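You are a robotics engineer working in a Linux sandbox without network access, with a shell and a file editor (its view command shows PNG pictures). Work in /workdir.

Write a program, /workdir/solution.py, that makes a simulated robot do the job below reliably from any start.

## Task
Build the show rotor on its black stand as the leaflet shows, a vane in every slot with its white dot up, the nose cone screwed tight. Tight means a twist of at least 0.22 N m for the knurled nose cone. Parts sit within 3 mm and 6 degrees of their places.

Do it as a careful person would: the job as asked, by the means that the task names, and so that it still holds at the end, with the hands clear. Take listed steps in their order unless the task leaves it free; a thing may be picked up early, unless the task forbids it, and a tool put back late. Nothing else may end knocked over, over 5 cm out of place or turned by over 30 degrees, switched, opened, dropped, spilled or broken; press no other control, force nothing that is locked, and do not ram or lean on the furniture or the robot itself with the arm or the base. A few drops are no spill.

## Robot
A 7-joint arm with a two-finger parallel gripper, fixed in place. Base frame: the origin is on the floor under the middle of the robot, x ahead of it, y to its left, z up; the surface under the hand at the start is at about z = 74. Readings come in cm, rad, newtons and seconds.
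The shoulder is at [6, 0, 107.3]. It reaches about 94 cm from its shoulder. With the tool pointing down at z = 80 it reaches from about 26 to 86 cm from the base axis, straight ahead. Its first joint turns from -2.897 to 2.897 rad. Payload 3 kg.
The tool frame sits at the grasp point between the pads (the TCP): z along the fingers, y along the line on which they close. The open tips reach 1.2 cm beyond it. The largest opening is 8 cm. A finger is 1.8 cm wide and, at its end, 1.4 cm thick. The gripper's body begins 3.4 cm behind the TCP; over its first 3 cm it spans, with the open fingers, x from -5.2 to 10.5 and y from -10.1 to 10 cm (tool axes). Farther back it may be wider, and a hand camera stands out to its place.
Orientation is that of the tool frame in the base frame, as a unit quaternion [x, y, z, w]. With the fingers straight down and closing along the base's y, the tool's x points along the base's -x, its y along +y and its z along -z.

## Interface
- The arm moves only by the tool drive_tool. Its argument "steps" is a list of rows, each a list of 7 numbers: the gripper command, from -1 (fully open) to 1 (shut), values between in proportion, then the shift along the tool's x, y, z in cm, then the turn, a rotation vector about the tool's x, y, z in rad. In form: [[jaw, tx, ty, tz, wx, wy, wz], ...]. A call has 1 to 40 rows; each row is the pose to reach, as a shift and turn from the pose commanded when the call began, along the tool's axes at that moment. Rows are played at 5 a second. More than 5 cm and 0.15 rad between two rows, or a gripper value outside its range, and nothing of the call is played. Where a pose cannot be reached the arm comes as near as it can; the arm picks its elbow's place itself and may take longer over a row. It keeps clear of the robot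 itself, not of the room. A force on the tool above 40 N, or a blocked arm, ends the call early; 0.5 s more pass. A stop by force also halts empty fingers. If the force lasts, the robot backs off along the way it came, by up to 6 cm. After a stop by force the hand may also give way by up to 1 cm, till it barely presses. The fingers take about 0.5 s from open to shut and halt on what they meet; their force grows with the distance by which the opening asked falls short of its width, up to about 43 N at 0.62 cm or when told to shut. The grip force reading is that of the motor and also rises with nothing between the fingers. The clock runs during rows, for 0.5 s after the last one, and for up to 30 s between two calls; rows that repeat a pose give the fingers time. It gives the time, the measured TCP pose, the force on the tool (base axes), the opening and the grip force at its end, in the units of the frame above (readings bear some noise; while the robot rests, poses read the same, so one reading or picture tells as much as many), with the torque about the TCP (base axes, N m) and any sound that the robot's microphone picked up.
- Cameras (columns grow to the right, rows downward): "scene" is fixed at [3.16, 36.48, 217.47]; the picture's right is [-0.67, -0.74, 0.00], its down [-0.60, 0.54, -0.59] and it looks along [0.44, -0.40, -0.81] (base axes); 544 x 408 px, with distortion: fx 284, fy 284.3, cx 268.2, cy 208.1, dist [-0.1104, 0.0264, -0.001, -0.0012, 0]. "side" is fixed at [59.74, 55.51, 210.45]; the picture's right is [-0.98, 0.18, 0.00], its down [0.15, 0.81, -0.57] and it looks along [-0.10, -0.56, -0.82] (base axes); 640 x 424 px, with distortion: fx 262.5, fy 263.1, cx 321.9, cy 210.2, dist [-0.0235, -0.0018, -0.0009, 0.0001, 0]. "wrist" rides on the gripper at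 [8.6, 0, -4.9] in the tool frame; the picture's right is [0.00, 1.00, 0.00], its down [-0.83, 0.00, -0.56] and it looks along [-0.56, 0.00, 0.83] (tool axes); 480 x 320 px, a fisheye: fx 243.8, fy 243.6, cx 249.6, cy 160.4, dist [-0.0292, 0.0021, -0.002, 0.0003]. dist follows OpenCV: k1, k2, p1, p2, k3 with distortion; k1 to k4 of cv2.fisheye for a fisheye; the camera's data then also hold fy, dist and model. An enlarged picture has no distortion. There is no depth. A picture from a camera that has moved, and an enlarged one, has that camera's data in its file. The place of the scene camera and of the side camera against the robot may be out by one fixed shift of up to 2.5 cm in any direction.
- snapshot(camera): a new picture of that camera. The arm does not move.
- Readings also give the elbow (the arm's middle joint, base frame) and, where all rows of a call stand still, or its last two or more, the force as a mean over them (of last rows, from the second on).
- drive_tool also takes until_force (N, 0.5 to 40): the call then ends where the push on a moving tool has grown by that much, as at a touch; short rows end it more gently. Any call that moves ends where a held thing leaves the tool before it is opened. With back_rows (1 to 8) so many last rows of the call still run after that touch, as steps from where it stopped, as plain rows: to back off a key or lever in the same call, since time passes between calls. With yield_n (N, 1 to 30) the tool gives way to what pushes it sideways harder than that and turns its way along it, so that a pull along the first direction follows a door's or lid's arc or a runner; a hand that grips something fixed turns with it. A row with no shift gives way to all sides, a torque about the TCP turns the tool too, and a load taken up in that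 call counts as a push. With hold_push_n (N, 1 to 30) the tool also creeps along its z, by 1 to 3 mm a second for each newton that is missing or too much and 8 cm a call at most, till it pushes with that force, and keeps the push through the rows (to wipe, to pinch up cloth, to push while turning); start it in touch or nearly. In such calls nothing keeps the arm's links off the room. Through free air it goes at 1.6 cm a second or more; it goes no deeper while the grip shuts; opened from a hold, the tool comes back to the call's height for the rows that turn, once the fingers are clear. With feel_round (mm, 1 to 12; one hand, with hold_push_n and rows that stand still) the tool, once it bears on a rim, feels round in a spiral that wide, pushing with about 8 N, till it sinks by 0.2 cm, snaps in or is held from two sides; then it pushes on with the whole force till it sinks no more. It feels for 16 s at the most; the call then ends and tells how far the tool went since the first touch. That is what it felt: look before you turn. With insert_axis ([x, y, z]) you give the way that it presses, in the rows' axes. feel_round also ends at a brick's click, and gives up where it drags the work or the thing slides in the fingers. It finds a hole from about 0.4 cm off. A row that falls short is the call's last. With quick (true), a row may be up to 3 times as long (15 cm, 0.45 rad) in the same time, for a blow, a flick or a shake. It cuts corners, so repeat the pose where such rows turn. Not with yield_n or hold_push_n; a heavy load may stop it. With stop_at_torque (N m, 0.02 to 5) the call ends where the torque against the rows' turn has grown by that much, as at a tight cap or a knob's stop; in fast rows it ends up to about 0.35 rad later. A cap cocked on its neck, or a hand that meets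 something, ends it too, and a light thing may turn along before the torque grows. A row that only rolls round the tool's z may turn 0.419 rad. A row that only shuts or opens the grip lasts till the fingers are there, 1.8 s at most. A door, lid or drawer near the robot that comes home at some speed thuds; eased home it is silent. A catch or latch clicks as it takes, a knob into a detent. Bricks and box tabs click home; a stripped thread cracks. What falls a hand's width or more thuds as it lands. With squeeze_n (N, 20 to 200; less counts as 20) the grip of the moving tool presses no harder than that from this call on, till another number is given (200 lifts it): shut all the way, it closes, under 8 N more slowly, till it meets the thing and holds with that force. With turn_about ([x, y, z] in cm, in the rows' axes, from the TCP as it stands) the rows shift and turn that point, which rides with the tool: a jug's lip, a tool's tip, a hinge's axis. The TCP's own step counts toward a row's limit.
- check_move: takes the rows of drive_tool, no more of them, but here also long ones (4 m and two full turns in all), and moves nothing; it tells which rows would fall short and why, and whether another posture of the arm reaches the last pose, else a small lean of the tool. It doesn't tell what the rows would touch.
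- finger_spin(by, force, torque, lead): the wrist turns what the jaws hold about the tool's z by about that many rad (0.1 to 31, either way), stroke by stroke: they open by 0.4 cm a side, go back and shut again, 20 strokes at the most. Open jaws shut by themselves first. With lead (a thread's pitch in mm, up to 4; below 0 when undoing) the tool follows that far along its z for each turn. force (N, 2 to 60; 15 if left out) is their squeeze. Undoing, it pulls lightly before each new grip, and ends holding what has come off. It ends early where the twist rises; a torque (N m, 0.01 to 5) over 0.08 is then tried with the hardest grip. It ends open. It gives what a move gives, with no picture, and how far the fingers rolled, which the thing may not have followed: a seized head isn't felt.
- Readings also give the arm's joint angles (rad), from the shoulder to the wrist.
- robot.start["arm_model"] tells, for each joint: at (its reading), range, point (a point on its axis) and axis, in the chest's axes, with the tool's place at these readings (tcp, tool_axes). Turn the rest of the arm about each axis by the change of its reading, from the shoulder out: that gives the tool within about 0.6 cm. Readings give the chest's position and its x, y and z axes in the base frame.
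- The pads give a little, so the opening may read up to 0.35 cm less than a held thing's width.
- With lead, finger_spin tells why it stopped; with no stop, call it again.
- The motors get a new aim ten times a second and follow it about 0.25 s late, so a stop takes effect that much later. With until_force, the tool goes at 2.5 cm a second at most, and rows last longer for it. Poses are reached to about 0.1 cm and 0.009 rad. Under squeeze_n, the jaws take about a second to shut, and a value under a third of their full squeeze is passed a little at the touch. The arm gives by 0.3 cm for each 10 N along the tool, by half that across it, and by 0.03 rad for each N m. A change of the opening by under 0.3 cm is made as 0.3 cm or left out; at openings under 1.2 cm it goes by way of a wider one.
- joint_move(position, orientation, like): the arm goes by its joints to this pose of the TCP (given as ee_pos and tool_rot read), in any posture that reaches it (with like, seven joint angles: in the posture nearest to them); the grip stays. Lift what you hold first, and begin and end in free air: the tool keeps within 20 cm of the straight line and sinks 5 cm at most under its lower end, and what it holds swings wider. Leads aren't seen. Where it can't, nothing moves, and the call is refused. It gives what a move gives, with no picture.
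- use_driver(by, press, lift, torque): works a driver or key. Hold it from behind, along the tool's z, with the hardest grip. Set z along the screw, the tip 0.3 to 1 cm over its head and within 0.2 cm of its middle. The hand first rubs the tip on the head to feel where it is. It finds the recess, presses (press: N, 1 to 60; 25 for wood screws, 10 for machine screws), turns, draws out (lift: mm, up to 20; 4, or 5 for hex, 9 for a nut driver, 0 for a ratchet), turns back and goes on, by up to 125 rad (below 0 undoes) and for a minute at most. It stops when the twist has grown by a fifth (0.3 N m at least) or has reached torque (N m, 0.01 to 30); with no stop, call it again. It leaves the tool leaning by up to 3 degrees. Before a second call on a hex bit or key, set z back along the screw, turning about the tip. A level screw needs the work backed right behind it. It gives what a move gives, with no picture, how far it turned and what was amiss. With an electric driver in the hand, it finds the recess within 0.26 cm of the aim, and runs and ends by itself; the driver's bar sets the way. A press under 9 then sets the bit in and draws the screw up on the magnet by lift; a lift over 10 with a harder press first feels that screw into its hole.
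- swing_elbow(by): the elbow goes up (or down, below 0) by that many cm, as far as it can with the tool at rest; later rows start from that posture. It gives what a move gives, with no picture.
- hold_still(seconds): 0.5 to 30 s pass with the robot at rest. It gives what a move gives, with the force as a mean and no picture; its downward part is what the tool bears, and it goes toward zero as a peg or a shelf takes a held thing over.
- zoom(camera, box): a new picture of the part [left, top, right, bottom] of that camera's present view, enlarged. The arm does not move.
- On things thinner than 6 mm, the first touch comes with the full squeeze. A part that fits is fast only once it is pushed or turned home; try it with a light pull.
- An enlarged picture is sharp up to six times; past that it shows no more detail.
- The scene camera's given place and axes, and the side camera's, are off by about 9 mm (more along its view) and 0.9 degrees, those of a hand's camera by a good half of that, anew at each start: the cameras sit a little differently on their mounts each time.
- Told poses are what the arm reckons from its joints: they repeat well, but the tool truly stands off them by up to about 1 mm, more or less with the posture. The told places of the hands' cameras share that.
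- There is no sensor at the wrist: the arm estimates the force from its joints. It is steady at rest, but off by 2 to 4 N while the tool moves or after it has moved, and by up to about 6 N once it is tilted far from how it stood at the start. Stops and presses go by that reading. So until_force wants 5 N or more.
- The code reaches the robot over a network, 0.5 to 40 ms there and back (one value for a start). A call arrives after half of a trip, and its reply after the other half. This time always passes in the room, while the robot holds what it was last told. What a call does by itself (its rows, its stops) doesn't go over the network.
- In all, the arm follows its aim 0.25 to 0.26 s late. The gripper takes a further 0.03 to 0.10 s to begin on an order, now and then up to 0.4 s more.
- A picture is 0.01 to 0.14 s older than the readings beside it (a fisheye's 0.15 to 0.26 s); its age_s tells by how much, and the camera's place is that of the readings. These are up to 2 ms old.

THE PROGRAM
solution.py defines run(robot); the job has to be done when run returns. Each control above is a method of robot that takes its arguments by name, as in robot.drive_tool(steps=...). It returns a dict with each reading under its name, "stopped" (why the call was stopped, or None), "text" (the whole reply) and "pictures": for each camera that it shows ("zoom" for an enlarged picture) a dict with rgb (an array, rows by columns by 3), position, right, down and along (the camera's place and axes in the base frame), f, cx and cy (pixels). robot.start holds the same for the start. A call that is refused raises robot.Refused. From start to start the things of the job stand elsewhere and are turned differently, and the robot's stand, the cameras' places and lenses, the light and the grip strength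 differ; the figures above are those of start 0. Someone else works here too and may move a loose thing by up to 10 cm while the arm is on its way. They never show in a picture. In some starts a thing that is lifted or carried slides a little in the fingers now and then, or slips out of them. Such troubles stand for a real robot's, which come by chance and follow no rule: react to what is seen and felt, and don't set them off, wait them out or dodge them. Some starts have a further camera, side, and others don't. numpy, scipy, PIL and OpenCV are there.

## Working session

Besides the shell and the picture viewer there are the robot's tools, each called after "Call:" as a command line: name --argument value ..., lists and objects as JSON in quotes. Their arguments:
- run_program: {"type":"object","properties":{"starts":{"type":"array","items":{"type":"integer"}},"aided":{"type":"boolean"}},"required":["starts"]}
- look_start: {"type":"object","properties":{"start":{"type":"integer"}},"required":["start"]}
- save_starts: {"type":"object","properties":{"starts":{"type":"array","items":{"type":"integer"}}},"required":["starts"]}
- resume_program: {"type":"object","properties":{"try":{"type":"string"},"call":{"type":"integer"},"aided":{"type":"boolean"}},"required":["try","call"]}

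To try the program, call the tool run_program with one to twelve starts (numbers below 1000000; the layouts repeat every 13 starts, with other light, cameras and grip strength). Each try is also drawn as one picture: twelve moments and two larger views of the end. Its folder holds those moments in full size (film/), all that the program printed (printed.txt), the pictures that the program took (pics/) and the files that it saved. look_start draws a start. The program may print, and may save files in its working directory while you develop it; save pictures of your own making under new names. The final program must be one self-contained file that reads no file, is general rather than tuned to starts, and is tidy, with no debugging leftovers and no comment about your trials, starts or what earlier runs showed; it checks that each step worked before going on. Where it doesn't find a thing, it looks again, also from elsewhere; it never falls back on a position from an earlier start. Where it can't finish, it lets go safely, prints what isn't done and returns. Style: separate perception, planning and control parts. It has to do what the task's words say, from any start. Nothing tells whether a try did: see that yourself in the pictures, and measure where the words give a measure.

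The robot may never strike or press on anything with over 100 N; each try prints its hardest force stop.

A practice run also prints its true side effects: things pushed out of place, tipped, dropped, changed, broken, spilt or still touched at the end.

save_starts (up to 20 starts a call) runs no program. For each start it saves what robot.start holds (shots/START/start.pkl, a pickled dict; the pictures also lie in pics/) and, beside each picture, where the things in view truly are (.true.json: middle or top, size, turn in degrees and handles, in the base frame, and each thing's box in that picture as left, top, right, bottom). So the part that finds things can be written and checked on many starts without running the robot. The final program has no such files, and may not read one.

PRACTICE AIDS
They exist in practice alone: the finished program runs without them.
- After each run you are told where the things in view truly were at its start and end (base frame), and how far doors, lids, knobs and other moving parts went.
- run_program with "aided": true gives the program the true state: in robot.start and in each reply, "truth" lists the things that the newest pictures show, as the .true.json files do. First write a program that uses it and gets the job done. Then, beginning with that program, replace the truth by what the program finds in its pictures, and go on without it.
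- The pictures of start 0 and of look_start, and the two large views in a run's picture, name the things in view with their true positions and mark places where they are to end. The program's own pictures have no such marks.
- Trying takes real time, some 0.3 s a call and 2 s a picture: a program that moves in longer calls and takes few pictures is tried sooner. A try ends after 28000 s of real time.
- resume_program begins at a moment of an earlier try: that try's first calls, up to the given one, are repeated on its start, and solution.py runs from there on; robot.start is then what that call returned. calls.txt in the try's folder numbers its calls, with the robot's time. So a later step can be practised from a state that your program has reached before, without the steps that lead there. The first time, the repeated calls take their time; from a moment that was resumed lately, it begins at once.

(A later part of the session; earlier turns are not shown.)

```bash
cd /workdir && cat src/p3*.py src/p4*.py
```

```text
# ======================================================================================================
# Perception: pictures of the hand camera, and fitting shapes to them
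# ======================================================================================================

LENS_AXES = np.array([(0, 1, 0), (-0.8267, 0, -0.5627), (-0.5627, 0, 0.8267)]).T


class Lens:
    """The hand camera: its fisheye, and its pose on the tool, which the calibration corrects."""

    def __init__(self, picture):
        self.mount = pose(LENS_AXES, (8.6, 0, -4.87))
        self.focal, self.bend = picture["f"], picture["dist"][0]
        self.centre = np.array([picture["cx"], picture["cy"]])
        self.size = np.array(picture["rgb"].shape[1::-1])
        self.cast = np.ones(3, np.float32)

    def balance(self, views):
        """Takes the colour cast from pictures that mostly show the grey table."""
        grey = np.median(np.concatenate([view.rgb[::4, ::4] for view in views]), axis=(0, 1))
        self.cast = (grey / grey.mean()).astype(np.float32)

    def pixel(self, tool, target):
        x, y, z = point_of(inverse(tool @ self.mount), target)
        angle = np.arctan2(np.hypot(x, y), z)
        return self.centre + self.focal * angle * (1 + self.bend * angle ** 2) * unit((x, y))

    def covers(self, tool, target):
        """Whether a point is well inside the fisheye picture, and not down where the hand fills it."""
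        return np.all(np.abs(self.pixel(tool, target) / self.size - (0.5, 0.4)) < (0.42, 0.32))

    def box(self, tool, target, radius):
        """The part of the fisheye picture that shows a ball in the room."""
        distance = np.linalg.norm(target - point_of(tool, self.mount[:3, 3]))
        half = np.clip(self.focal * np.arctan(radius / distance), 34, 125)
        middle = np.clip(self.pixel(tool, target), half, self.size - half)
        return np.r_[middle - half, middle + half].astype(int).tolist()


class View:
    """An enlarged picture, with the hand as it stood."""

    def __init__(self, picture, lens, place, width):
        axes = Rotation.from_matrix(np.column_stack([picture[k] for k in ("right", "down", "along")]) @ LENS_AXES.T)
        self.tool, self.lens, self.width = pose(axes.as_matrix(), place), lens, width
        self.rgb, self.focal = picture["rgb"], picture["f"]
        self.centre = np.array([picture["cx"], picture["cy"]])
        self.size = np.array(self.rgb.shape[1::-1])
        self._blurred, self._trends = {}, {}
        grain = np.median(np.linalg.norm(np.diff(self.blurred(1), axis=1), axis=2))
        self.faint = max(2.0, 2.5 * grain)

    @property
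    def camera(self):
        return self.tool @ self.lens.mount

    @property
    def eye(self):
        return self.camera[:3, 3]

    def blurred(self, steps):
        if steps not in self._blurred:
            self._blurred[steps] = cv2.GaussianBlur(self.rgb.astype(np.float32), (0, 0), 0.7 * steps)
        return self._blurred[steps]

    def trend(self, blur):
        """The doubled normals of the picture's edges, smeared over `blur` pixels."""
        blur = int(np.clip(blur, 1, 20))
        if blur not in self._trends:
            dy, dx = np.gradient(self.blurred(1 + blur // 4), axis=(0, 1))
            self._trends[blur] = cv2.GaussianBlur(doubled_normals(dx, dy, 2 * self.faint), (0, 0), blur)
        return self._trends[blur]

    def project(self, points):
        camera = self.camera
        seen = (points - camera[:3, 3]) @ camera[:3, :3]
        return self.centre + self.focal * seen[..., :2] / np.maximum(seen[..., 2:], 0.1)

    def project_many(self, poses, points):
        """The pixels of a shape's points at each of many poses, and their depths."""
        rows = (inverse(self.camera) @ poses)[:, :3].transpose(1, 0, 2).reshape(-1, 4).astype(np.float32)
        x, y, z = (rows @ np.vstack([points.T, np.ones(len(points))]).astype(np.float32)).reshape(3, len(poses), -1)
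        scale = self.focal / np.maximum(z, 0.1)
        return np.stack([x * scale + float(self.centre[0]), y * scale + float(self.centre[1])], axis=2), z

    def pixel_size(self, point):
        return max((point - self.eye) @ self.camera[:3, 2], 1.0) / self.focal

    @cached_property
    def hand_depth(self):
        """For every fourth pixel, how far ahead of the camera the fingers or the gripper's body are."""
        pixels = np.stack(np.meshgrid(*(np.arange(2, size, 4) for size in self.size)), axis=2)
        rays = np.dstack([(pixels - self.centre) / self.focal, np.ones(pixels.shape[:2])]) @ self.lens.mount[:3, :3].T
        depth = np.full(pixels.shape[:2], np.inf)
        for box in hand_boxes(self.width)[:2 * len(FINGER_BOXES) + 1]:
            steps = (box - self.lens.mount[:3, 3])[:, None, None] / (rays + 1e-9)
            enter, leave = steps.min(axis=0).max(axis=2), steps.max(axis=0).min(axis=2)
            depth = np.where((0 < enter) & (enter < leave), np.minimum(depth, enter), depth)
        return ndimage.minimum_filter(depth, 3)

    def shows(self, points):
        """Which points are in the picture and not behind the hand."""
        pixels, depth = self.project(points), (points - self.eye) @ self.camera[:3, 2]
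        cells = (np.clip(pixels, 0, self.size - 4) / 4).astype(int)
        inside = np.all((pixels > 3) & (pixels < self.size - 4), axis=-1)
        return inside & (depth > 0.5) & (depth < self.hand_depth[cells[..., 1], cells[..., 0]])

    def nearest_edges(self, pixels, normals, spread_px):
        """How far along each normal the most likely edge lies, and how much it counts (0 to 1)."""
        stride = max(1, int(spread_px / 3))
        reach = int(2.5 * spread_px / stride) + 3
        offsets = np.arange(-reach, reach + 1.0) * stride
        lines = pixels[:, None] + offsets[:, None] * normals[:, None]
        beside = normals[:, None, ::-1] * [1.5 * stride, -1.5 * stride]
        profile = sum(sample(self.blurred(stride), lines + k * beside) for k in (-1, 0, 1)) / 3
        slope = np.linalg.norm(profile[:, 2:] - profile[:, :-2], axis=2) / 2
        left, peak, right, offsets = slope[:, :-2], slope[:, 1:-1], slope[:, 2:], offsets[2:-2]
        between_pixels = 0.5 * stride * (left - right) / np.minimum(left - 2 * peak + right, -1e-6)
        offsets = offsets + np.clip(between_pixels, -stride, stride)
        weight = ((peak >= left) & (peak > right)) * peak ** 2 / (peak ** 2 + self.faint ** 2)
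        weight = weight * np.exp(-0.5 * (offsets / spread_px) ** 2)
        best = np.arange(len(pixels)), weight.argmax(axis=1)
        return offsets[best], weight[best]


def sample(image, pixels):
    pixels = pixels.astype(np.float32)
    return cv2.remap(image, pixels[..., 0], pixels[..., 1], cv2.INTER_LINEAR, borderMode=cv2.BORDER_REPLICATE)


def doubled_normals(dx, dy, faint):
    """Colour gradients as vectors of twice their angle, 1 long at edges much stronger than `faint`."""
    doubled = np.stack([np.sum(dx * dx - dy * dy, axis=2), np.sum(2 * dx * dy, axis=2)], axis=2)
    return doubled / (np.sum(dx * dx + dy * dy, axis=2, keepdims=True) + faint ** 2)


def unscreened(view, points, others):
    """Which points the view shows, with neither the hand nor one of the other things before them."""
    shown = view.shows(points)
    for other in others:
        back = inverse(other.pose)
        shown[shown] = ~other.shape.hides(moved(back, points[shown]), point_of(back, view.eye))
    return shown


def seen_edges(shape, supposed, view, gap, others):
    """Points (in the shape's frame) on the edges that the view shows, and their normals in the picture."""
    points, directions = shape.outline(point_of(inverse(supposed), view.eye), gap)
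    shown = unscreened(view, moved(supposed, points), others)
    points, ahead = points[shown], (points + 0.01 * directions)[shown]
    along = view.project(moved(supposed, ahead)) - view.project(moved(supposed, points))
    return points, unit(along)[:, ::-1] * [1, -1]


class Sighting:
    """The edges of a shape at a supposed pose, paired with the edges of one picture."""

    def __init__(self, shape, supposed, view, slack, others):
        pixel = view.pixel_size(point_of(supposed, shape.middle))
        spread_px = float(np.clip(slack / pixel, 1.2, 30))
        self.view = view
        self.points, self.normals = seen_edges(shape, supposed, view, pixel * max(4, spread_px), others)
        self.pixels = view.project(moved(supposed, self.points))
        self.offsets = self.weights = np.zeros(0)
        if len(self.points):
            self.offsets, self.weights = view.nearest_edges(self.pixels, self.normals, spread_px)
        self.scale = np.sqrt(self.weights) / (2 * spread_px)

    def misses(self, supposed):
        moves = self.view.project(moved(supposed, self.points)) - self.pixels
        return self.scale * (np.sum(moves * self.normals, axis=1) - self.offsets)


WELL_SUPPORTED = 0.68
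COARSE, FINE = (0.25, 0.2, 0.15, 0.12), (0.1, 0.07, 0.05, 0.035, 0.025, 0.015, 0.015)


def adjust(shape, views, place, freedom, slacks, others=()):
    """Finds the parameters x, about `freedom` large, for which the poses `place(x)`, one a view, suit the
    pictures best. Also tells the support: the share of the shape's edges that the pictures bear out."""
    freedom = np.asarray(freedom, float)
    x = np.zeros(len(freedom))
    for slack in slacks:
        sightings = [Sighting(shape, at, view, slack, others) for at, view in zip(place(x * freedom), views)]

        def misses(y):
            return np.concatenate([y] + [s.misses(at) for s, at in zip(sightings, place(y * freedom))])

        now = misses(x)
        jacobian = np.column_stack([misses(x + 1e-3 * e) - now for e in np.eye(len(x))]) / 1e-3
        x = x - np.linalg.solve(jacobian.T @ jacobian, jacobian.T @ now)
    weights = np.concatenate([s.weights for s in sightings])
    return x * freedom, weights.sum() / (len(weights) + 10)


def fit(shape, views, guess, freedom, slacks, others=()):
    """The pose near `guess` that suits the pictures, and its support. `freedom` is how far it may shift and
    turn, about its middle, along the base axes."""
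    centred, back = guess @ shift(shape.middle), shift(-shape.middle)
    x, support = adjust(shape, views, lambda x: [nudged(centred, x) @ back] * len(views), freedom, slacks, others)
    return nudged(centred, x) @ back, support


def refit(shape, views, found, support, freedom, others=()):
    """Shakes a poorly supported fit out of a local best."""
    shakes = np.random.default_rng(0).normal(size=(12, 6)) * np.minimum(freedom, [0.25] * 3 + [0.1] * 3)
    for shake in shakes:
        if support > WELL_SUPPORTED:
            break
        guess = nudged(found @ shift(shape.middle), shake) @ shift(-shape.middle)
        found, support = best_of([(found, support), fit(shape, views, guess, freedom, COARSE[2:] + FINE, others)])
    return found, support


def best_of(results):
    """The best supported of some (thing, support) pairs."""
    return max(results, key=lambda result: result[1])


def scan(shape, views, guess, reach, turn=0.0, others=(), axes=np.eye(3), count=1):
    """The best few poses within `reach` along the first two axes, and `turn` about the third, from the guess."""
    step = reach / 6
    along, turns = np.linspace(-reach, reach, 13), int(turn * shape.radius / step / 1.5)
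    x, y, yaw = spread(along, along, np.arange(-turns, turns + 1) * turn / max(turns, 1))
    twists = np.hstack([np.column_stack([x, y]) @ axes[:2], np.outer(yaw, axes[2])])
    poses = nudged(guess @ shift(shape.middle), twists) @ shift(-shape.middle)
    score = -1e-3 * np.sum(twists ** 2, axis=1)
    for view in views:
        points, normals = seen_edges(shape, guess, view, shape.radius / 9, others)
        if len(points):
            trend = view.trend(0.6 * step / view.pixel_size(point_of(guess, shape.middle)))
            doubled = level(2 * heading(normals))[:, :2].astype(np.float32).ravel()
            score += sample(trend, view.project_many(poses, points)[0]).reshape(len(poses), -1) @ doubled
    peaks = np.flatnonzero(score == ndimage.maximum_filter(score.reshape(13, 13, -1), 3).ravel())
    return poses[peaks[np.argsort(-score[peaks])[:count]]]


def calibrate(lens, views, stand):
    """Corrects the camera's pose on the tool from views of the stand; gives the stand's pose and support."""
    freedom = np.array([0.5] * 3 + [0.02] * 3 + [1, 1, 0.3, 0.003, 0.003, 0.1])

    def apparent(x):
        return cameras @ inverse(cameras @ from_twist(x[:6])) @ nudged(stand, x[6:])

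    def misses(x):
        gaps = difference(apparent(x) @ shift(3 * Z), singly @ shift(3 * Z))
        return np.r_[x / freedom, (gaps / [0.05, 0.05, 0.05, 0.005, 0.005, 1]).ravel()]

    cameras = np.array([view.camera for view in views])
    singly = np.array([fit(STAND, [view], *scan(STAND, [view], stand, 2), [1, 1, 1, 0.03, 0.03, 1e-3], COARSE + FINE)[0]
                       for view in views])
    x = least_squares(misses, np.zeros(12), loss="soft_l1").x
    for slacks in (FINE, FINE[2:], None):
        lens.mount, stand = lens.mount @ from_twist(x[:6]), nudged(stand, x[6:])
        cameras = np.array([view.camera for view in views])
        if slacks:
            stand = turned_right(stand, views) if slacks is FINE else stand
            x, support = adjust(STAND, views, apparent, freedom, slacks)
    return stand, support


def turned_right(stand, views):
    """The stand's pose, turned about its axis to where the flats and the screws are seen."""
    def support(turned):
        return sum(Sighting(STAND_MARKS, turned, view, 0.06, [Thing(STAND, turned)]).weights.mean() for view in views)

    for turns in (np.arange(0, 180, 3.0), np.arange(-2, 3.0)):
        stand = max(stand @ spin(Z, np.radians(turns)), key=support)
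    return stand


# ======================================================================================================
# Perception: finding the things on the table
# ======================================================================================================


@dataclass(eq=False)
class Thing:
    shape: Shape
    pose: np.ndarray
    measured: bool = False
    set_aside: bool = False

    @property
    def middle(self):
        return point_of(self.pose, self.shape.middle)

    @property
    def cloud(self):
        return moved(self.pose, self.shape.cloud)


def resting(shape, poses, height):
    """The poses raised or lowered until the shape's lowest point is at this height."""
    bottom = moved(poses, shape.edges[:, 0])[..., 2].min(axis=-1)
    return shift(np.multiply.outer(height - bottom, Z)) @ poses


def blueness(view):
    """+1 where the picture has a vane's blue, -1 where it clearly has not."""
    red, _, blue = np.moveaxis(view.blurred(1) / view.lens.cast, 2, 0)
    return np.clip(((blue - red) / (blue + red + 12) - 0.17) / 0.08, -1, 1)


def paleness(view):
    """+1 where the picture is much lighter than the table, -1 where it is not."""
    light = view.blurred(1).max(axis=2)
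< truncated lines 308-559 >
...from_stand(self, thing):
        return np.linalg.norm((thing.middle - self.stand.middle)[:2])

    def at_rotor(self, thing):
        return self.from_stand(thing) < 11

    def screens(self, thing=None):
        """The things whose place in a picture says nothing about a vane's colour."""
        return [other for other in self.besides(thing) if other.shape not in (HOLDER, STAND)]

    def lose(self, thing):
        """Forgets a loose thing that did not prove to be where it was seen."""
        self.doubts.append(thing.middle)
        self.loose = [other for other in self.loose if other is not thing]

    def doubt(self, thing):
        return 0.15 * sum(np.linalg.norm((place - thing.middle)[:2]) < 2.5 for place in self.doubts)

    def leads(self, shape, views, centre, reach, astray):
        """Places on the centre's level where a round thing may be, each with a merit."""
        masked = self.things if centre[2] < self.table + FLANGE_TOP else []
        leads = list(zip(*glints(views, centre, reach, masked))) if shape is CONE else []
        if shape is not CONE or astray:
            masked = [thing for thing in masked if thing.shape is not HOLDER]
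            for rings in [RINGS[shape]] + [UPTURNED_PLATE_RINGS] * (astray and shape is PLATE):
                leads += [(place, 0) for place in ring_votes(rings, views, centre, reach, masked)
                          if all(np.linalg.norm(place - other) > 1 for other, _ in leads)]
        return leads

    def find_round(self, shape, views, centre, reach, astray=False, last_seen=()):
        """The best place for a round thing on the centre's level, and its support. One that is astray may lean
        or lie."""
        others, best = [other for other in self.things if other.shape is not HOLDER], (None, 0)
        leads = self.leads(shape, views, centre, reach, astray)
        for place in last_seen:
            leads.append((place, 0.15 + max((merit for at, merit in leads if np.linalg.norm(at - place) < 2), default=0)))
        for place, merit in leads:
            near = [view for view in views if view.shows(place[None])[0]]
            if not near:
                continue
            if astray:
                fits = [topple(shape, near, place + shape.middle, others)]
            else:
                guesses = scan(shape, near, upright(place), 1.2, np.pi / SLOTS * (shape is DISC), count=2)
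                fits = [fit(shape, near, guess, ON_TABLE, COARSE, others) for guess in guesses]
            for found, support in fits:
                thing = Thing(shape, found)
                best = best_of([best, (thing, support + merit - self.doubt(thing) - ODD * astray)])
        return best

    def find_at_rotor(self, shape, views):
        """A round part that close views show on the rotor or under it, and its support."""
        centre, best = self.on_table(self.stand.middle), (None, 0)
        others = self.near(self.stand, 20) + [self.stand]
        for place, _ in self.leads(shape, views, centre + 9 * Z, 8, True) + self.leads(shape, views, centre, 12, True):
            clear = [view for view in views if unscreened(view, moved(shift(place), shape.cloud[::20]), others).mean() > 0.6]
            if len(clear) > 1:
                found, _ = topple(shape, clear[:2], place + shape.middle, others)
                support = np.mean([fit(shape, [view], found, IN_HAND, FINE, others)[1] for view in clear])
                thing = Thing(shape, found, measured=True)
                best = best_of([best, (thing, support - self.doubt(thing))])
        return best

    def find_pale(self, shape, views, yaws, cell):
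        """The best place for a holder or the leaflet in the work area, and its balance of colour."""
        found, reach = upright(self.on_table(self.stand.middle)), 42
        for turns in (yaws, np.radians(np.arange(-9, 10, 3))):
            poses, balance = slide(shape, found @ spin(Z, turns), views, paleness, self.furniture, found[:3, 3], reach, cell)
            found, reach = poses[0], 6
        turns = [found, found @ spin(Z, np.pi)] if shape is HOLDER else [found]
        fits = [fit(shape, views, turn, ON_TABLE, (0.6, 0.4) + COARSE, self.furniture) for turn in turns]
        return Thing(shape, best_of(fits)[0]), balance

    def match_vane(self, views, place, rolls, cell, known=None):
        """Poses of a vane near the place, best first, and the balance of colour."""
        centre = self.on_table(place) + 1.1 * Z
        yaws, rolls = spread(np.radians(np.arange(0, 360, 12)), np.radians(rolls))
        poses = resting(VANE, shift(centre) @ spin(Z, yaws) @ spin(X, rolls) @ shift(-VANE.middle), self.table)
        return slide(VANE, poses, views, blueness, self.screens(known), centre, 3, cell)

    def find_vanes(self, views, close_views, count):
        """Takes the likeliest vanes as the loose things, and tells whether all are clearly seen. Close views of the
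        rotor show those that have strayed there."""
        ground, merits = Ground(self.on_table(self.stand.middle) + 1.1 * Z, 55, 0.4), {}
        maps = ground.evidence(views, blueness, self.screens())
        for _ in range(count + 4):
            places, strength = ground.peaks(ndimage.gaussian_filter(mean_seen(maps), 3), 3, 1)
            if sum(merit > 0.3 for merit in merits.values()) >= count or not len(places) or strength[0] < 0.06:
                break
            poses, balance = self.match_vane(views, places[0], (0, 25, -25, 90, -90), 0.25)
            vane = Thing(VANE, poses[0])
            maps *= ~np.array([ground.outline_of(vane, view.eye) for view in views])
            maps *= np.linalg.norm(ground.points - places[0], axis=2) > 1
            if balance > -0.2:
                self.loose.append(vane)
                merits[vane] = min(balance, 0.25 if close_views and self.at_rotor(vane) else 1) - 2 * self.doubt(vane)
        self.loose = [vane for vane in merits if merits[vane] > 0.3]
        for stray in self.strays(close_views) if close_views and count else ():
            merits = {vane: merit for vane, merit in merits.items()
                      if merit > 0.3 or np.linalg.norm(vane.middle - stray.middle) > 4}
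            merits[stray] = 0.8 - 2 * self.doubt(stray)
        self.loose = sorted(merits, key=merits.get, reverse=True)[:count]
        return sum(merit > 0.2 for merit in merits.values()) >= count

    def strays(self, views):
        """The loose vanes that lie on the rotor or under it."""
        found = []
        while len(found) < 4:
            at = stray_vane(views, self.on_table(self.stand.middle), self.rotor + self.near(self.stand, 24, self.loose) + found)
            if at is None:
                break
            found.append(Thing(VANE, at, measured=True))
        return found

    def find_furniture(self, views):
        self.furniture = []
        away = heading(self.stand.middle - np.mean([view.eye for view in views], axis=0))
        searches = [(LEAFLET, away + np.radians(np.arange(-100, 101, 10)), 1.0)]
        for shape, yaws, cell in searches + 2 * [(HOLDER, np.radians(np.arange(0, 180, 10)), 0.5)]:
            thing, balance = self.find_pale(shape, views, yaws, cell)
            if balance > 0.1:
                self.furniture.append(thing)

    def find_parts(self, views, wanted, close_views=(), before=()):
        """Looks afresh for the loose parts whose shapes are wanted, and tells whether all are clearly seen. A part
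        that was not among the things known before may have fallen, which close views of the rotor help to tell."""
        self.loose, centre = [], self.on_table(self.stand.middle)
        clear = self.find_vanes(views, close_views, wanted.count(VANE))
        for shape in (shape for shape in (PLATE, DISC, CONE) if shape in wanted):
            last_seen = [self.on_table(thing.middle) for thing in before if thing.shape is shape]
            best = self.find_round(shape, views, centre, 55, last_seen=last_seen)
            if close_views and not last_seen and best[1] < SURE_FROM_AFAR[shape]:
                thing, support = self.find_at_rotor(shape, close_views)
                best = (thing, 1) if support > 0.55 else best_of([best, self.find_round(shape, views, centre, 55, True)])
            if best[1] > 0.3:
                self.loose.append(best[0])
            clear = clear and best[1] > CLEARLY_SEEN[shape]
        return clear

    def near(self, thing, reach, among=None):
        """The other things that may stand before this one in a picture from close by."""
        return [other for other in (self.things if among is None else among)
                if other is not thing and other.shape not in (HOLDER, LEAFLET)
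                and np.linalg.norm(other.middle - thing.middle) < reach + other.shape.radius]

    def measure_vane(self, vane, view, others):
        def guesses():
            yield from scan(VANE, [view], vane.pose, 1.2, 0.2, others)
            poses, balance = self.match_vane([view], vane.middle, np.arange(-75, 91, 15), 0.15, vane)
            for guess in distinct(poses, 3 * (balance > 0.3)):
                yield from (scan(VANE, [view], turned, 0.4, 0.1, others)[0] for turned in (guess, guess @ TURNED_OVER))
            yield from tumble([view], vane.middle, others)

        return identify(VANE, [view], guesses(), ANYHOW, others, floor=self.table)

    def measure_round(self, thing, view, others):
        shape, turn = thing.shape, np.pi / SLOTS * (thing.shape is DISC)
        on_table = thing.middle[2] < self.table + shape.middle[2] + 0.5 and np.sin(lean_of(thing.pose)) < 0.05
        freedom = NEARLY_LEVEL if on_table else ANYHOW
        guesses = (guess for reach in (1.2, 0.6) for guess in scan(shape, [view], thing.pose, reach, turn, others, count=3))
        found, support = identify(shape, [view], guesses, freedom, others, floor=self.table)
        if support < WELL_SUPPORTED:
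            guesses = topple(shape, [view], thing.middle, others)[:1]
            toppled = identify(shape, [view], guesses, ANYHOW, others, floor=self.table)
            if toppled[1] > support + ODD:
                (found, support), freedom = toppled, ANYHOW
        if shape is DISC:
            found, _ = best_of(fit(DISC, [view], found @ spin(Z, 2 * turn * k), freedom, FINE[-2:], others)
                               for k in range(SLOTS // 2))
        return found, support

    def inspect(self, thing, view):
        """Measures a loose thing in a close view; tells whether it is about where it was thought to be."""
        found, support = (self.measure_vane if thing.shape is VANE else self.measure_round)(thing, view, self.near(thing, 8))
        if support > SURE[thing.shape]:
            thing.pose, thing.measured = found, True
        return support > SURE[thing.shape]


def distinct(poses, count, angle=0.4):
    """The first few poses that are turned clearly apart."""
    chosen = []
    while len(poses) and len(chosen) < count:
        chosen.append(poses[0])
        poses = poses[np.sum(poses[:, :3, :3] * poses[0, :3, :3], axis=(1, 2)) < 1 + 2 * np.cos(angle)]
    return chosen


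def identify(shape, views, guesses, freedom, others, best=(None, 0), floor=-np.inf):
    """The pose that the views bear out best, found from the guesses, and its support. A fit that sinks below the
    floor counts less and is tried again higher up. A vane's dot decides which way up it is."""
    def sunk(found):
        return max(0, floor - 0.25 - moved(found, shape.cloud)[:, 2].min())

    def weighed(found, support):
        fits, ray = [(found, support)], views[0].eye - found[:3, 3]
        if 0 < sunk(found) < 1.5 and support > 0.4:
            fits.append(fit(shape, views, shift(ray / ray[2] * (sunk(found) + 0.25)) @ found, IN_HAND, COARSE + FINE, others))
        return best_of((found, support - 0.3 * sunk(found)) for found, support in fits)

    def dots(vane):
        return sum(dot_evidence(view, vane, others) for view in views)

    for guess in guesses:
        best = best_of([weighed(*fit(shape, views, guess, freedom, COARSE + FINE, others)), best])
        if best[1] > WELL_SUPPORTED:
            break
    found, support = best_of([best, weighed(*refit(shape, views, *best, freedom, others))])
    if shape is VANE and dots(found @ TURNED_OVER) > dots(found):
        return weighed(*fit(VANE, views, found @ TURNED_OVER, IN_HAND, COARSE[2:] + FINE, others))
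    return found, support


def mostly_hidden(shape, supposed, view, others):
    return len(seen_edges(shape, supposed, view, 0.2, others)[0]) < 0.35 * len(seen_edges(shape, supposed, view, 0.2, ())[0])


def measure_held(shape, view, expected, others):
    """The pose of the part in the fingers, or None if the view does not show it there. It may be at one of the
    expected poses, or have slid and turned between the pads."""
    def guesses():
        pads = view.tool[:3, [2, 0, 1]].T
        for guess in expected:
            yield from scan(shape, [view], guess, 0.8, 0.2, others, pads)
            yield from scan(shape, [view], guess, 0.6, 0.25 * (shape is not CONE), others)
        for angle in (0, 0.35, -0.35, 0.7, -0.7, 1.1, -1.1):
            turned = view.tool @ spin(Y, angle) @ inverse(view.tool) @ expected[0]
            yield from scan(KNURLED_CONE if shape is CONE else shape, [view], shift(-0.5 * Z) @ turned, 1.5, 0.2, others, pads)
        if shape is VANE:
            yield from tumble([view], point_of(expected[0], VANE.middle), others)

    if mostly_hidden(shape, expected[0], view, others):
        return expected[0]
    found, support = fit(shape, [view], expected[0], IN_HAND, COARSE[2:] + FINE, others)
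    support += 0.1 * (np.less(apart(found, expected[0]), (0.25, 0.07)).all() and support > SURE[shape])
    found, support = identify(shape, [view], guesses() if support < WELL_SUPPORTED else (), ANYHOW, others, (found, support))
    return found if support > SURE[shape] else None


def measure_mounted(shape, view, supposed, others):
    """The pose in which the view shows the stand or a part on it; it may differ a little from view to view."""
    best = fit(shape, [view], supposed, ON_STAND, COARSE[2:] + FINE, others)
    for guess in scan(shape, [view], supposed, 0.45, 0.06, others, count=3) if best[1] < 0.72 else ():
        best = best_of([best, fit(shape, [view], guess, ON_STAND, FINE, others)])
    return best[0]


def sits_on(seat, shape, view, others):
    """The part as it sits on this seat, if the view shows it there; else None. A vane hangs a little."""
    guess = seat @ HANGING if shape is VANE else seat
    first = fit(shape, [view], guess, IN_HAND, COARSE[2:] + FINE, others)
    found, support = identify(shape, [view], (), IN_HAND, others, first)
    distance = np.linalg.norm(point_of(found, shape.middle) - point_of(guess, shape.middle))
    if support < SURE[shape] or distance > 0.4 or lean_of(found) > 0.3:
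        return None
    return Thing(shape, found if shape is DISC else guess)
```

```bash
cd /workdir && sed -n 30,295p src/p4*.py
```

```text
    red, _, blue = np.moveaxis(view.blurred(1) / view.lens.cast, 2, 0)
    return np.clip(((blue - red) / (blue + red + 12) - 0.17) / 0.08, -1, 1)


def paleness(view):
    """+1 where the picture is much lighter than the table, -1 where it is not."""
    light = view.blurred(1).max(axis=2)
    return np.clip((light / np.percentile(light, 40) - 1.4) / 0.2, -1, 1)


def glint(view):
    """How much brighter than their surroundings and than the table small spots are, like the cone's highlight."""
    light, cm = np.log(view.blurred(1).mean(axis=2) + 10), view.focal / 50
    around = cv2.morphologyEx(light, cv2.MORPH_OPEN, cv2.getStructuringElement(cv2.MORPH_ELLIPSE, [int(4.5 * cm) | 1] * 2))
    return np.clip(cv2.GaussianBlur(light - np.maximum(around, np.median(light)), (0, 0), 0.6 * cm), 1e-3, 0.7)


def dot_evidence(view, vane, others=()):
    """+1 if the view shows the white dot where a vane at this pose has it, -1 if it shows none there, else 0."""
    spots = moved(vane, DOT + ring(np.vstack([circle(0.12, 4), [(0.45, 0), (0.6, 0), (-0.33, 0.3), (-0.33, -0.3)]]), 0))
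    if unit(view.eye - spots[0]) @ vane[:3, 2] < 0.25 or not unscreened(view, spots, others).all():
        return 0
    dot, around = np.median(sample(view.blurred(1), view.project(spots)[None])[0, :, 0].reshape(2, 4), axis=1)
    return 1 if dot > 1.1 * around + 12 else -int(around < 200)


class Ground:
    """A level square of cells round a point, onto which pictures are laid."""

    def __init__(self, centre, reach, cell):
        self.centre, self.cell, self.half = np.asarray(centre, float), cell, int(reach / cell)
        steps = np.arange(-self.half, self.half + 1) * cell
        self.points = self.centre + np.stack(np.meshgrid(steps, steps, [0], indexing="ij"), axis=-1)[:, :, 0]

    def shadows(self, clouds, eye):
        """For each cloud, the cells in front of which the eye sees it."""
        x, y, z = np.moveaxis(clouds - eye.astype(np.float32), 2, 0)
        start = ((eye - self.centre) / self.cell).tolist()
        stretch = -start[2] / np.minimum(z, -0.1)
        i, j = (np.clip(ray * stretch + (begin + self.half + 1.5), 0, 2 * self.half + 2).astype(int)
                for ray, begin in zip((x, y), start))
        masks = np.zeros((len(clouds), 2 * self.half + 3, 2 * self.half + 3), np.uint8)
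        masks[np.arange(len(clouds))[:, None], i, j] = 1
        return masks[:, 1:-1, 1:-1]

    def outline_of(self, thing, eye):
        """The cells that a thing covers, with a little to spare."""
        mask = self.shadows(thing.cloud[None], eye)[0]
        size = int((2.5 if thing.shape is LEAFLET else 0.5) / self.cell) | 1
        mask = cv2.morphologyEx(mask, cv2.MORPH_CLOSE, np.ones((size + 2, size + 2)))
        return cv2.dilate(mask, np.ones((3, 3))) > 0

    def lay(self, view, image):
        """The picture's values at the cells, and which cells it shows."""
        return sample(image, view.project(self.points)), view.shows(self.points)

    def evidence(self, views, colour, others):
        """One map of a colour for each view; 0 where the view shows nothing, or one of the other things."""
        maps = []
        for view in views:
            values, shown = self.lay(view, colour(view))
            for other in others:
                shown &= ~self.outline_of(other, view.eye)
            maps.append((values * shown).astype(np.float32))
        return np.array(maps)

    def peaks(self, values, apart_by, count):
        """The places of the highest values, and those values."""
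        tops = np.argwhere((values == ndimage.maximum_filter(values, int(2 * apart_by / self.cell) + 1)) & (values > 0))
        tops = tops[np.argsort(-values[tuple(tops.T)])[:count]]
        return self.points[tuple(tops.T)], values[tuple(tops.T)]


def slide(shape, poses, views, colour, others, centre, reach, cell):
    """Slides each pose, which stands at the centre, to where its silhouette covers most of a colour and
    leaves least round it. Gives the poses, best first, and the best one's balance (1 if it is all that colour)."""
    stencil = Ground(centre, 1.5 * shape.radius, cell)
    ground = Ground(centre, 1.5 * shape.radius + reach, cell)
    views = [view for view in views if view.shows(ground.points[::4, ::4]).any()]
    if not views:
        return poses, 0.0
    clouds, maps = moved(poses, shape.surface(0.7 * cell)).astype(np.float32), ground.evidence(views, colour, others)
    spectrum, masks, padded = 0, [], [fft.next_fast_len(len(maps[0]), True)] * 2
    for view, evidence in zip(views, maps):
        masks.append(np.array([cv2.morphologyEx(mask, cv2.MORPH_CLOSE, np.ones((3, 3)))
                               for mask in stencil.shadows(clouds, view.eye)], np.float32))
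        stencils = 1.5 * masks[-1] - 0.5 * np.array([cv2.dilate(mask, np.ones((5, 5))) for mask in masks[-1]])
        spectrum += fft.rfft2(evidence, padded) * fft.rfft2(stencils, padded).conj()
    steps = 2 * (ground.half - stencil.half) + 1
    scores = fft.irfft2(spectrum, padded)[:, :steps, :steps]
    flat = scores.reshape(len(poses), -1)
    corners = np.column_stack(np.unravel_index(flat.argmax(axis=1), scores.shape[1:]))
    order = np.argsort(-flat.max(axis=1))
    (i, j), size = corners[order[0]], 2 * stencil.half + 1
    covered = maps[:, i:i + size, j:j + size] * np.array([mask[order[0]] for mask in masks])
    slid = shift(ring((corners - ground.half + stencil.half) * cell, 0)) @ poses
    return slid[order], covered.sum() / (np.abs(covered).sum() + 2 / cell ** 2)


class Stain:
    """A vane's colour round a place in one picture, on a coarse grid, with the depth of what may hide it."""
    CELL = 0.22

    def __init__(self, view, place, reach, others):
        self.view, self.size, self.step = view, int(2 * reach / self.CELL), self.CELL / view.pixel_size(place)
        self.corner = (view.project(place) - self.step * self.size / 2).astype(np.float32)
        pixels = self.corner + self.step * (0.5 + np.stack(np.indices([self.size] * 2), axis=2))
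        self.depth = sample(np.minimum(view.hand_depth, 999).astype(np.float32), pixels / 4 - 0.5).ravel()
        colour = sample(cv2.GaussianBlur(blueness(view), (0, 0), 0.3 * self.step), pixels)
        colour[np.any((pixels < 0) | (pixels > view.size), axis=2)] = 0
        for other in others:
            cells, depths = self.cells(other.pose[None], other.shape.surface(0.15))
            np.minimum.at(self.depth, cells, depths + 0.3)
            if other.shape is VANE:
                covered = np.bincount(cells.ravel(), minlength=colour.size).reshape(colour.shape) > 0
                colour[ndimage.binary_dilation(covered) & (colour > 0)] = 0
        self.colour = np.pad(colour[1:-1, 1:-1], 1).ravel()

    def cells(self, poses, points):
        """For each pose, the cells that its points fall in, and their depths."""
        pixels, depths = self.view.project_many(poses, points)
        i, j = np.clip((pixels - self.corner) / self.step, 0, self.size - 1).astype(int).transpose(2, 0, 1)
        return i * self.size + j, depths

    def shown(self, poses, points):
        """The cells of the points, and an empty one for those that are hidden."""
        cells, depths = self.cells(poses, points)
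        return cells * (depths < self.depth[cells])

    def cover(self, poses):
        """How much of the colour a vane covers at each pose, less what it covers of other colours."""
        masks = np.zeros((len(poses), self.colour.size), np.float32)
        masks[np.arange(len(poses))[:, None], self.shown(poses, VANE.surface(0.25))] = 1
        return masks @ self.colour


def stray_vane(views, centre, others):
    """The pose of a vane on the rotor or under it: where the views agree on a blue that the other things do not
    explain. None if there is no such place."""
    def votes(points):
        return sum(stain.colour[stain.shown(np.eye(4)[None], points)[0]] for stain in stains)

    stains, steps = [Stain(view, centre + 5 * Z, 17, others) for view in views], np.arange(-13, 13.1, 0.4)
    offsets = np.column_stack(spread(steps, steps, np.arange(0.4, 11, 0.4)))
    agreed = np.clip(votes(centre + offsets) - 1, 0, 1) * (np.linalg.norm(offsets * (1, 1, 0.7), axis=1) < 13)
    density = ndimage.gaussian_filter(agreed.reshape(len(steps), len(steps), -1), 2.5, mode="constant")
    if density.max() < 0.03:
        return None
    guesses = tumble(views, centre + offsets[density.argmax()], others)
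    found, _ = identify(VANE, views, guesses, ANYHOW, others, floor=centre[2])
    return found if votes(moved(found, VANE.cloud)).mean() > 1 else None


def tumble(views, place, others):
    """Poses, turned in any way, in which a vane near the place best explains the blue in the views."""
    stains, random = [Stain(view, place, 6.2, others) for view in views], np.random.default_rng(0)

    def best_first(poses):
        return poses[np.argsort(-sum(stain.cover(poses @ shift(-VANE.middle)) for stain in stains))]

    poses = pose(Rotation.random(4000, random).as_matrix(), place + random.normal(size=(4000, 3)) * 0.8)
    for size, count in zip(np.geomspace(0.6, 0.08, 14), np.geomspace(150, 24, 14).astype(int)):
        poses = np.repeat(distinct(best_first(poses), count, max(size, 0.25)), 1200 // count, axis=0)
        shakes = random.normal(size=(len(poses), 6)) * size * [1, 1, 1, 0.35, 0.35, 0.35]
        shakes[::1200 // count] = 0
        poses = pose(rotation(shakes[:, 3:]) @ poses[:, :3, :3], poses[:, :3, 3] + shakes[:, :3])
    for found in distinct(best_first(poses), 6):
        yield from found @ shift(-VANE.middle) @ np.array([np.eye(4), TURNED_OVER])


def topple(shape, views, middle, others):
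    """The pose and support of a round part that may lean, lie or be upside down near a point."""
    looks, tilt, count = (KNURLED_CONE, 1.73, 24) if shape is CONE else (shape, 0.33, 6)
    turns = pose(rotation(np.vstack([np.zeros(3), tilt * ring(circle(1, count), 0)])), middle)
    poses = (np.concatenate([turns, turns @ spin(X, np.pi)]) if shape is PLATE else turns) @ shift(-shape.middle)

    def from_view(view):
        guesses = (scan(looks, [view], at, 1.5, np.pi / SLOTS * (shape is DISC), others)[0] for at in poses)
        found, _ = best_of(fit(shape, [view], guess, ANYHOW, COARSE, others) for guess in guesses)
        return fit(shape, views, found, ANYHOW, (0.4,) + COARSE, others)

    return best_of(map(from_view, views))


def glints(views, centre, reach, others):
    """Likely places of the cone, on the centre's level, and how bright its highlight is at each."""
    ground = Ground(centre + 3.2 * Z, reach, 0.3)
    maps = ground.evidence(views, glint, others)
    places, brightness = ground.peaks(ndimage.gaussian_filter(mean_seen(maps), 2), 3, 5)
    return places - 3.2 * Z, brightness


def mean_seen(maps):
    """The mean of some maps of evidence over those that show each cell."""
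    return np.maximum(maps, 0).sum(axis=0) / np.maximum(np.sum(maps != 0, axis=0), 2)


def ring_votes(rings, views, centre, reach, others):
    """Likely places, on the centre's level, of a thing with these level rings (radius, height)."""
    votes = 0
    for radius, height in rings:
        ground = Ground(centre + height * Z, reach, 0.3)
        offsets = Ground(np.zeros(3), radius + 1, 0.3).points
        band = np.exp(-0.5 * ((np.linalg.norm(offsets, axis=2) - radius) / 0.25) ** 2)
        kernels = level(2 * heading(offsets)) * (band / band.sum())[..., None]
        trend = 0
        for view in views:
            colours, shown = ground.lay(view, view.blurred(1))
            for other in others:
                shown &= ~ground.outline_of(other, view.eye)
            trend += doubled_normals(*np.gradient(colours, axis=(0, 1)), 8) * shown[..., None]
        votes += sum(cv2.filter2D(trend[..., k], -1, kernels[..., k]) for k in (0, 1))
    return ground.peaks(votes, 2, 5)[0] - height * Z


RINGS = {STAND: [(6.15, 0.9), (3, FLANGE_TOP)], DISC: [(4.5, DISC_TOP), (1.85, HUB_TOP)],
         PLATE: [(4.3, 0.2), (2.37, PLATE_TOP)], CONE: [(2.1, 1.8)]}
UPTURNED_PLATE_RINGS = [(4.4, PLATE_TOP), (2.0, PLATE_TOP)]

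# How far a fit may shift and turn a thing along the base axes.
ON_TABLE = (0.5, 0.5, 0.05, 0.003, 0.003, 0.2)
NEARLY_LEVEL = (0.5, 0.5, 0.1, 0.01, 0.01, 0.2)
ON_STAND = (0.15, 0.15, 0.05, 0.002, 0.002, 0.04)
IN_HAND = (0.2, 0.2, 0.2, 0.05, 0.05, 0.05)
ANYHOW = (0.5, 0.5, 0.5, 0.2, 0.2, 0.2)

# The support that settles where a part is, in wide and in close pictures, and the handicap of an odd pose.
SURE_FROM_AFAR = {DISC: 0.62, PLATE: 0.65, CONE: 0.85}
CLEARLY_SEEN = {DISC: 0.5, PLATE: 0.5, CONE: 0.72}
SURE = {DISC: 0.5, VANE: 0.5, PLATE: 0.45, CONE: 0.4}
ODD = 0.08

TURNED_OVER = shift(VANE_HEIGHT * Z) @ spin(X, np.pi)
HANGING = shift(1.7 * X) @ spin(Y, 0.1) @ shift(-1.7 * X)


class Scene:
    """What is known to be on the table. `rotor` holds the stand and the parts that are mounted on it; `doubts`
    holds the places where a close look did not show what was expected."""

    def __init__(self):
        self.table = 74.0
        self.rotor, self.loose, self.furniture, self.doubts = [], [], [], []

    @property
    def stand(self):
        return self.rotor[0]

    @property
    def things(self):
        return self.rotor + self.loose + self.furniture

    def besides(self, thing):
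        return [other for other in self.things if other is not thing]

    def on_table(self, point):
        return np.array([point[0], point[1], self.table])

    def from_stand(self, thing):
        return np.linalg.norm((thing.middle - self.stand.middle)[:2])

    def at_rotor(self, thing):
        return self.from_stand(thing) < 11

    def screens(self, thing=None):
        """The things whose place in a picture says nothing about a vane's colour."""
```

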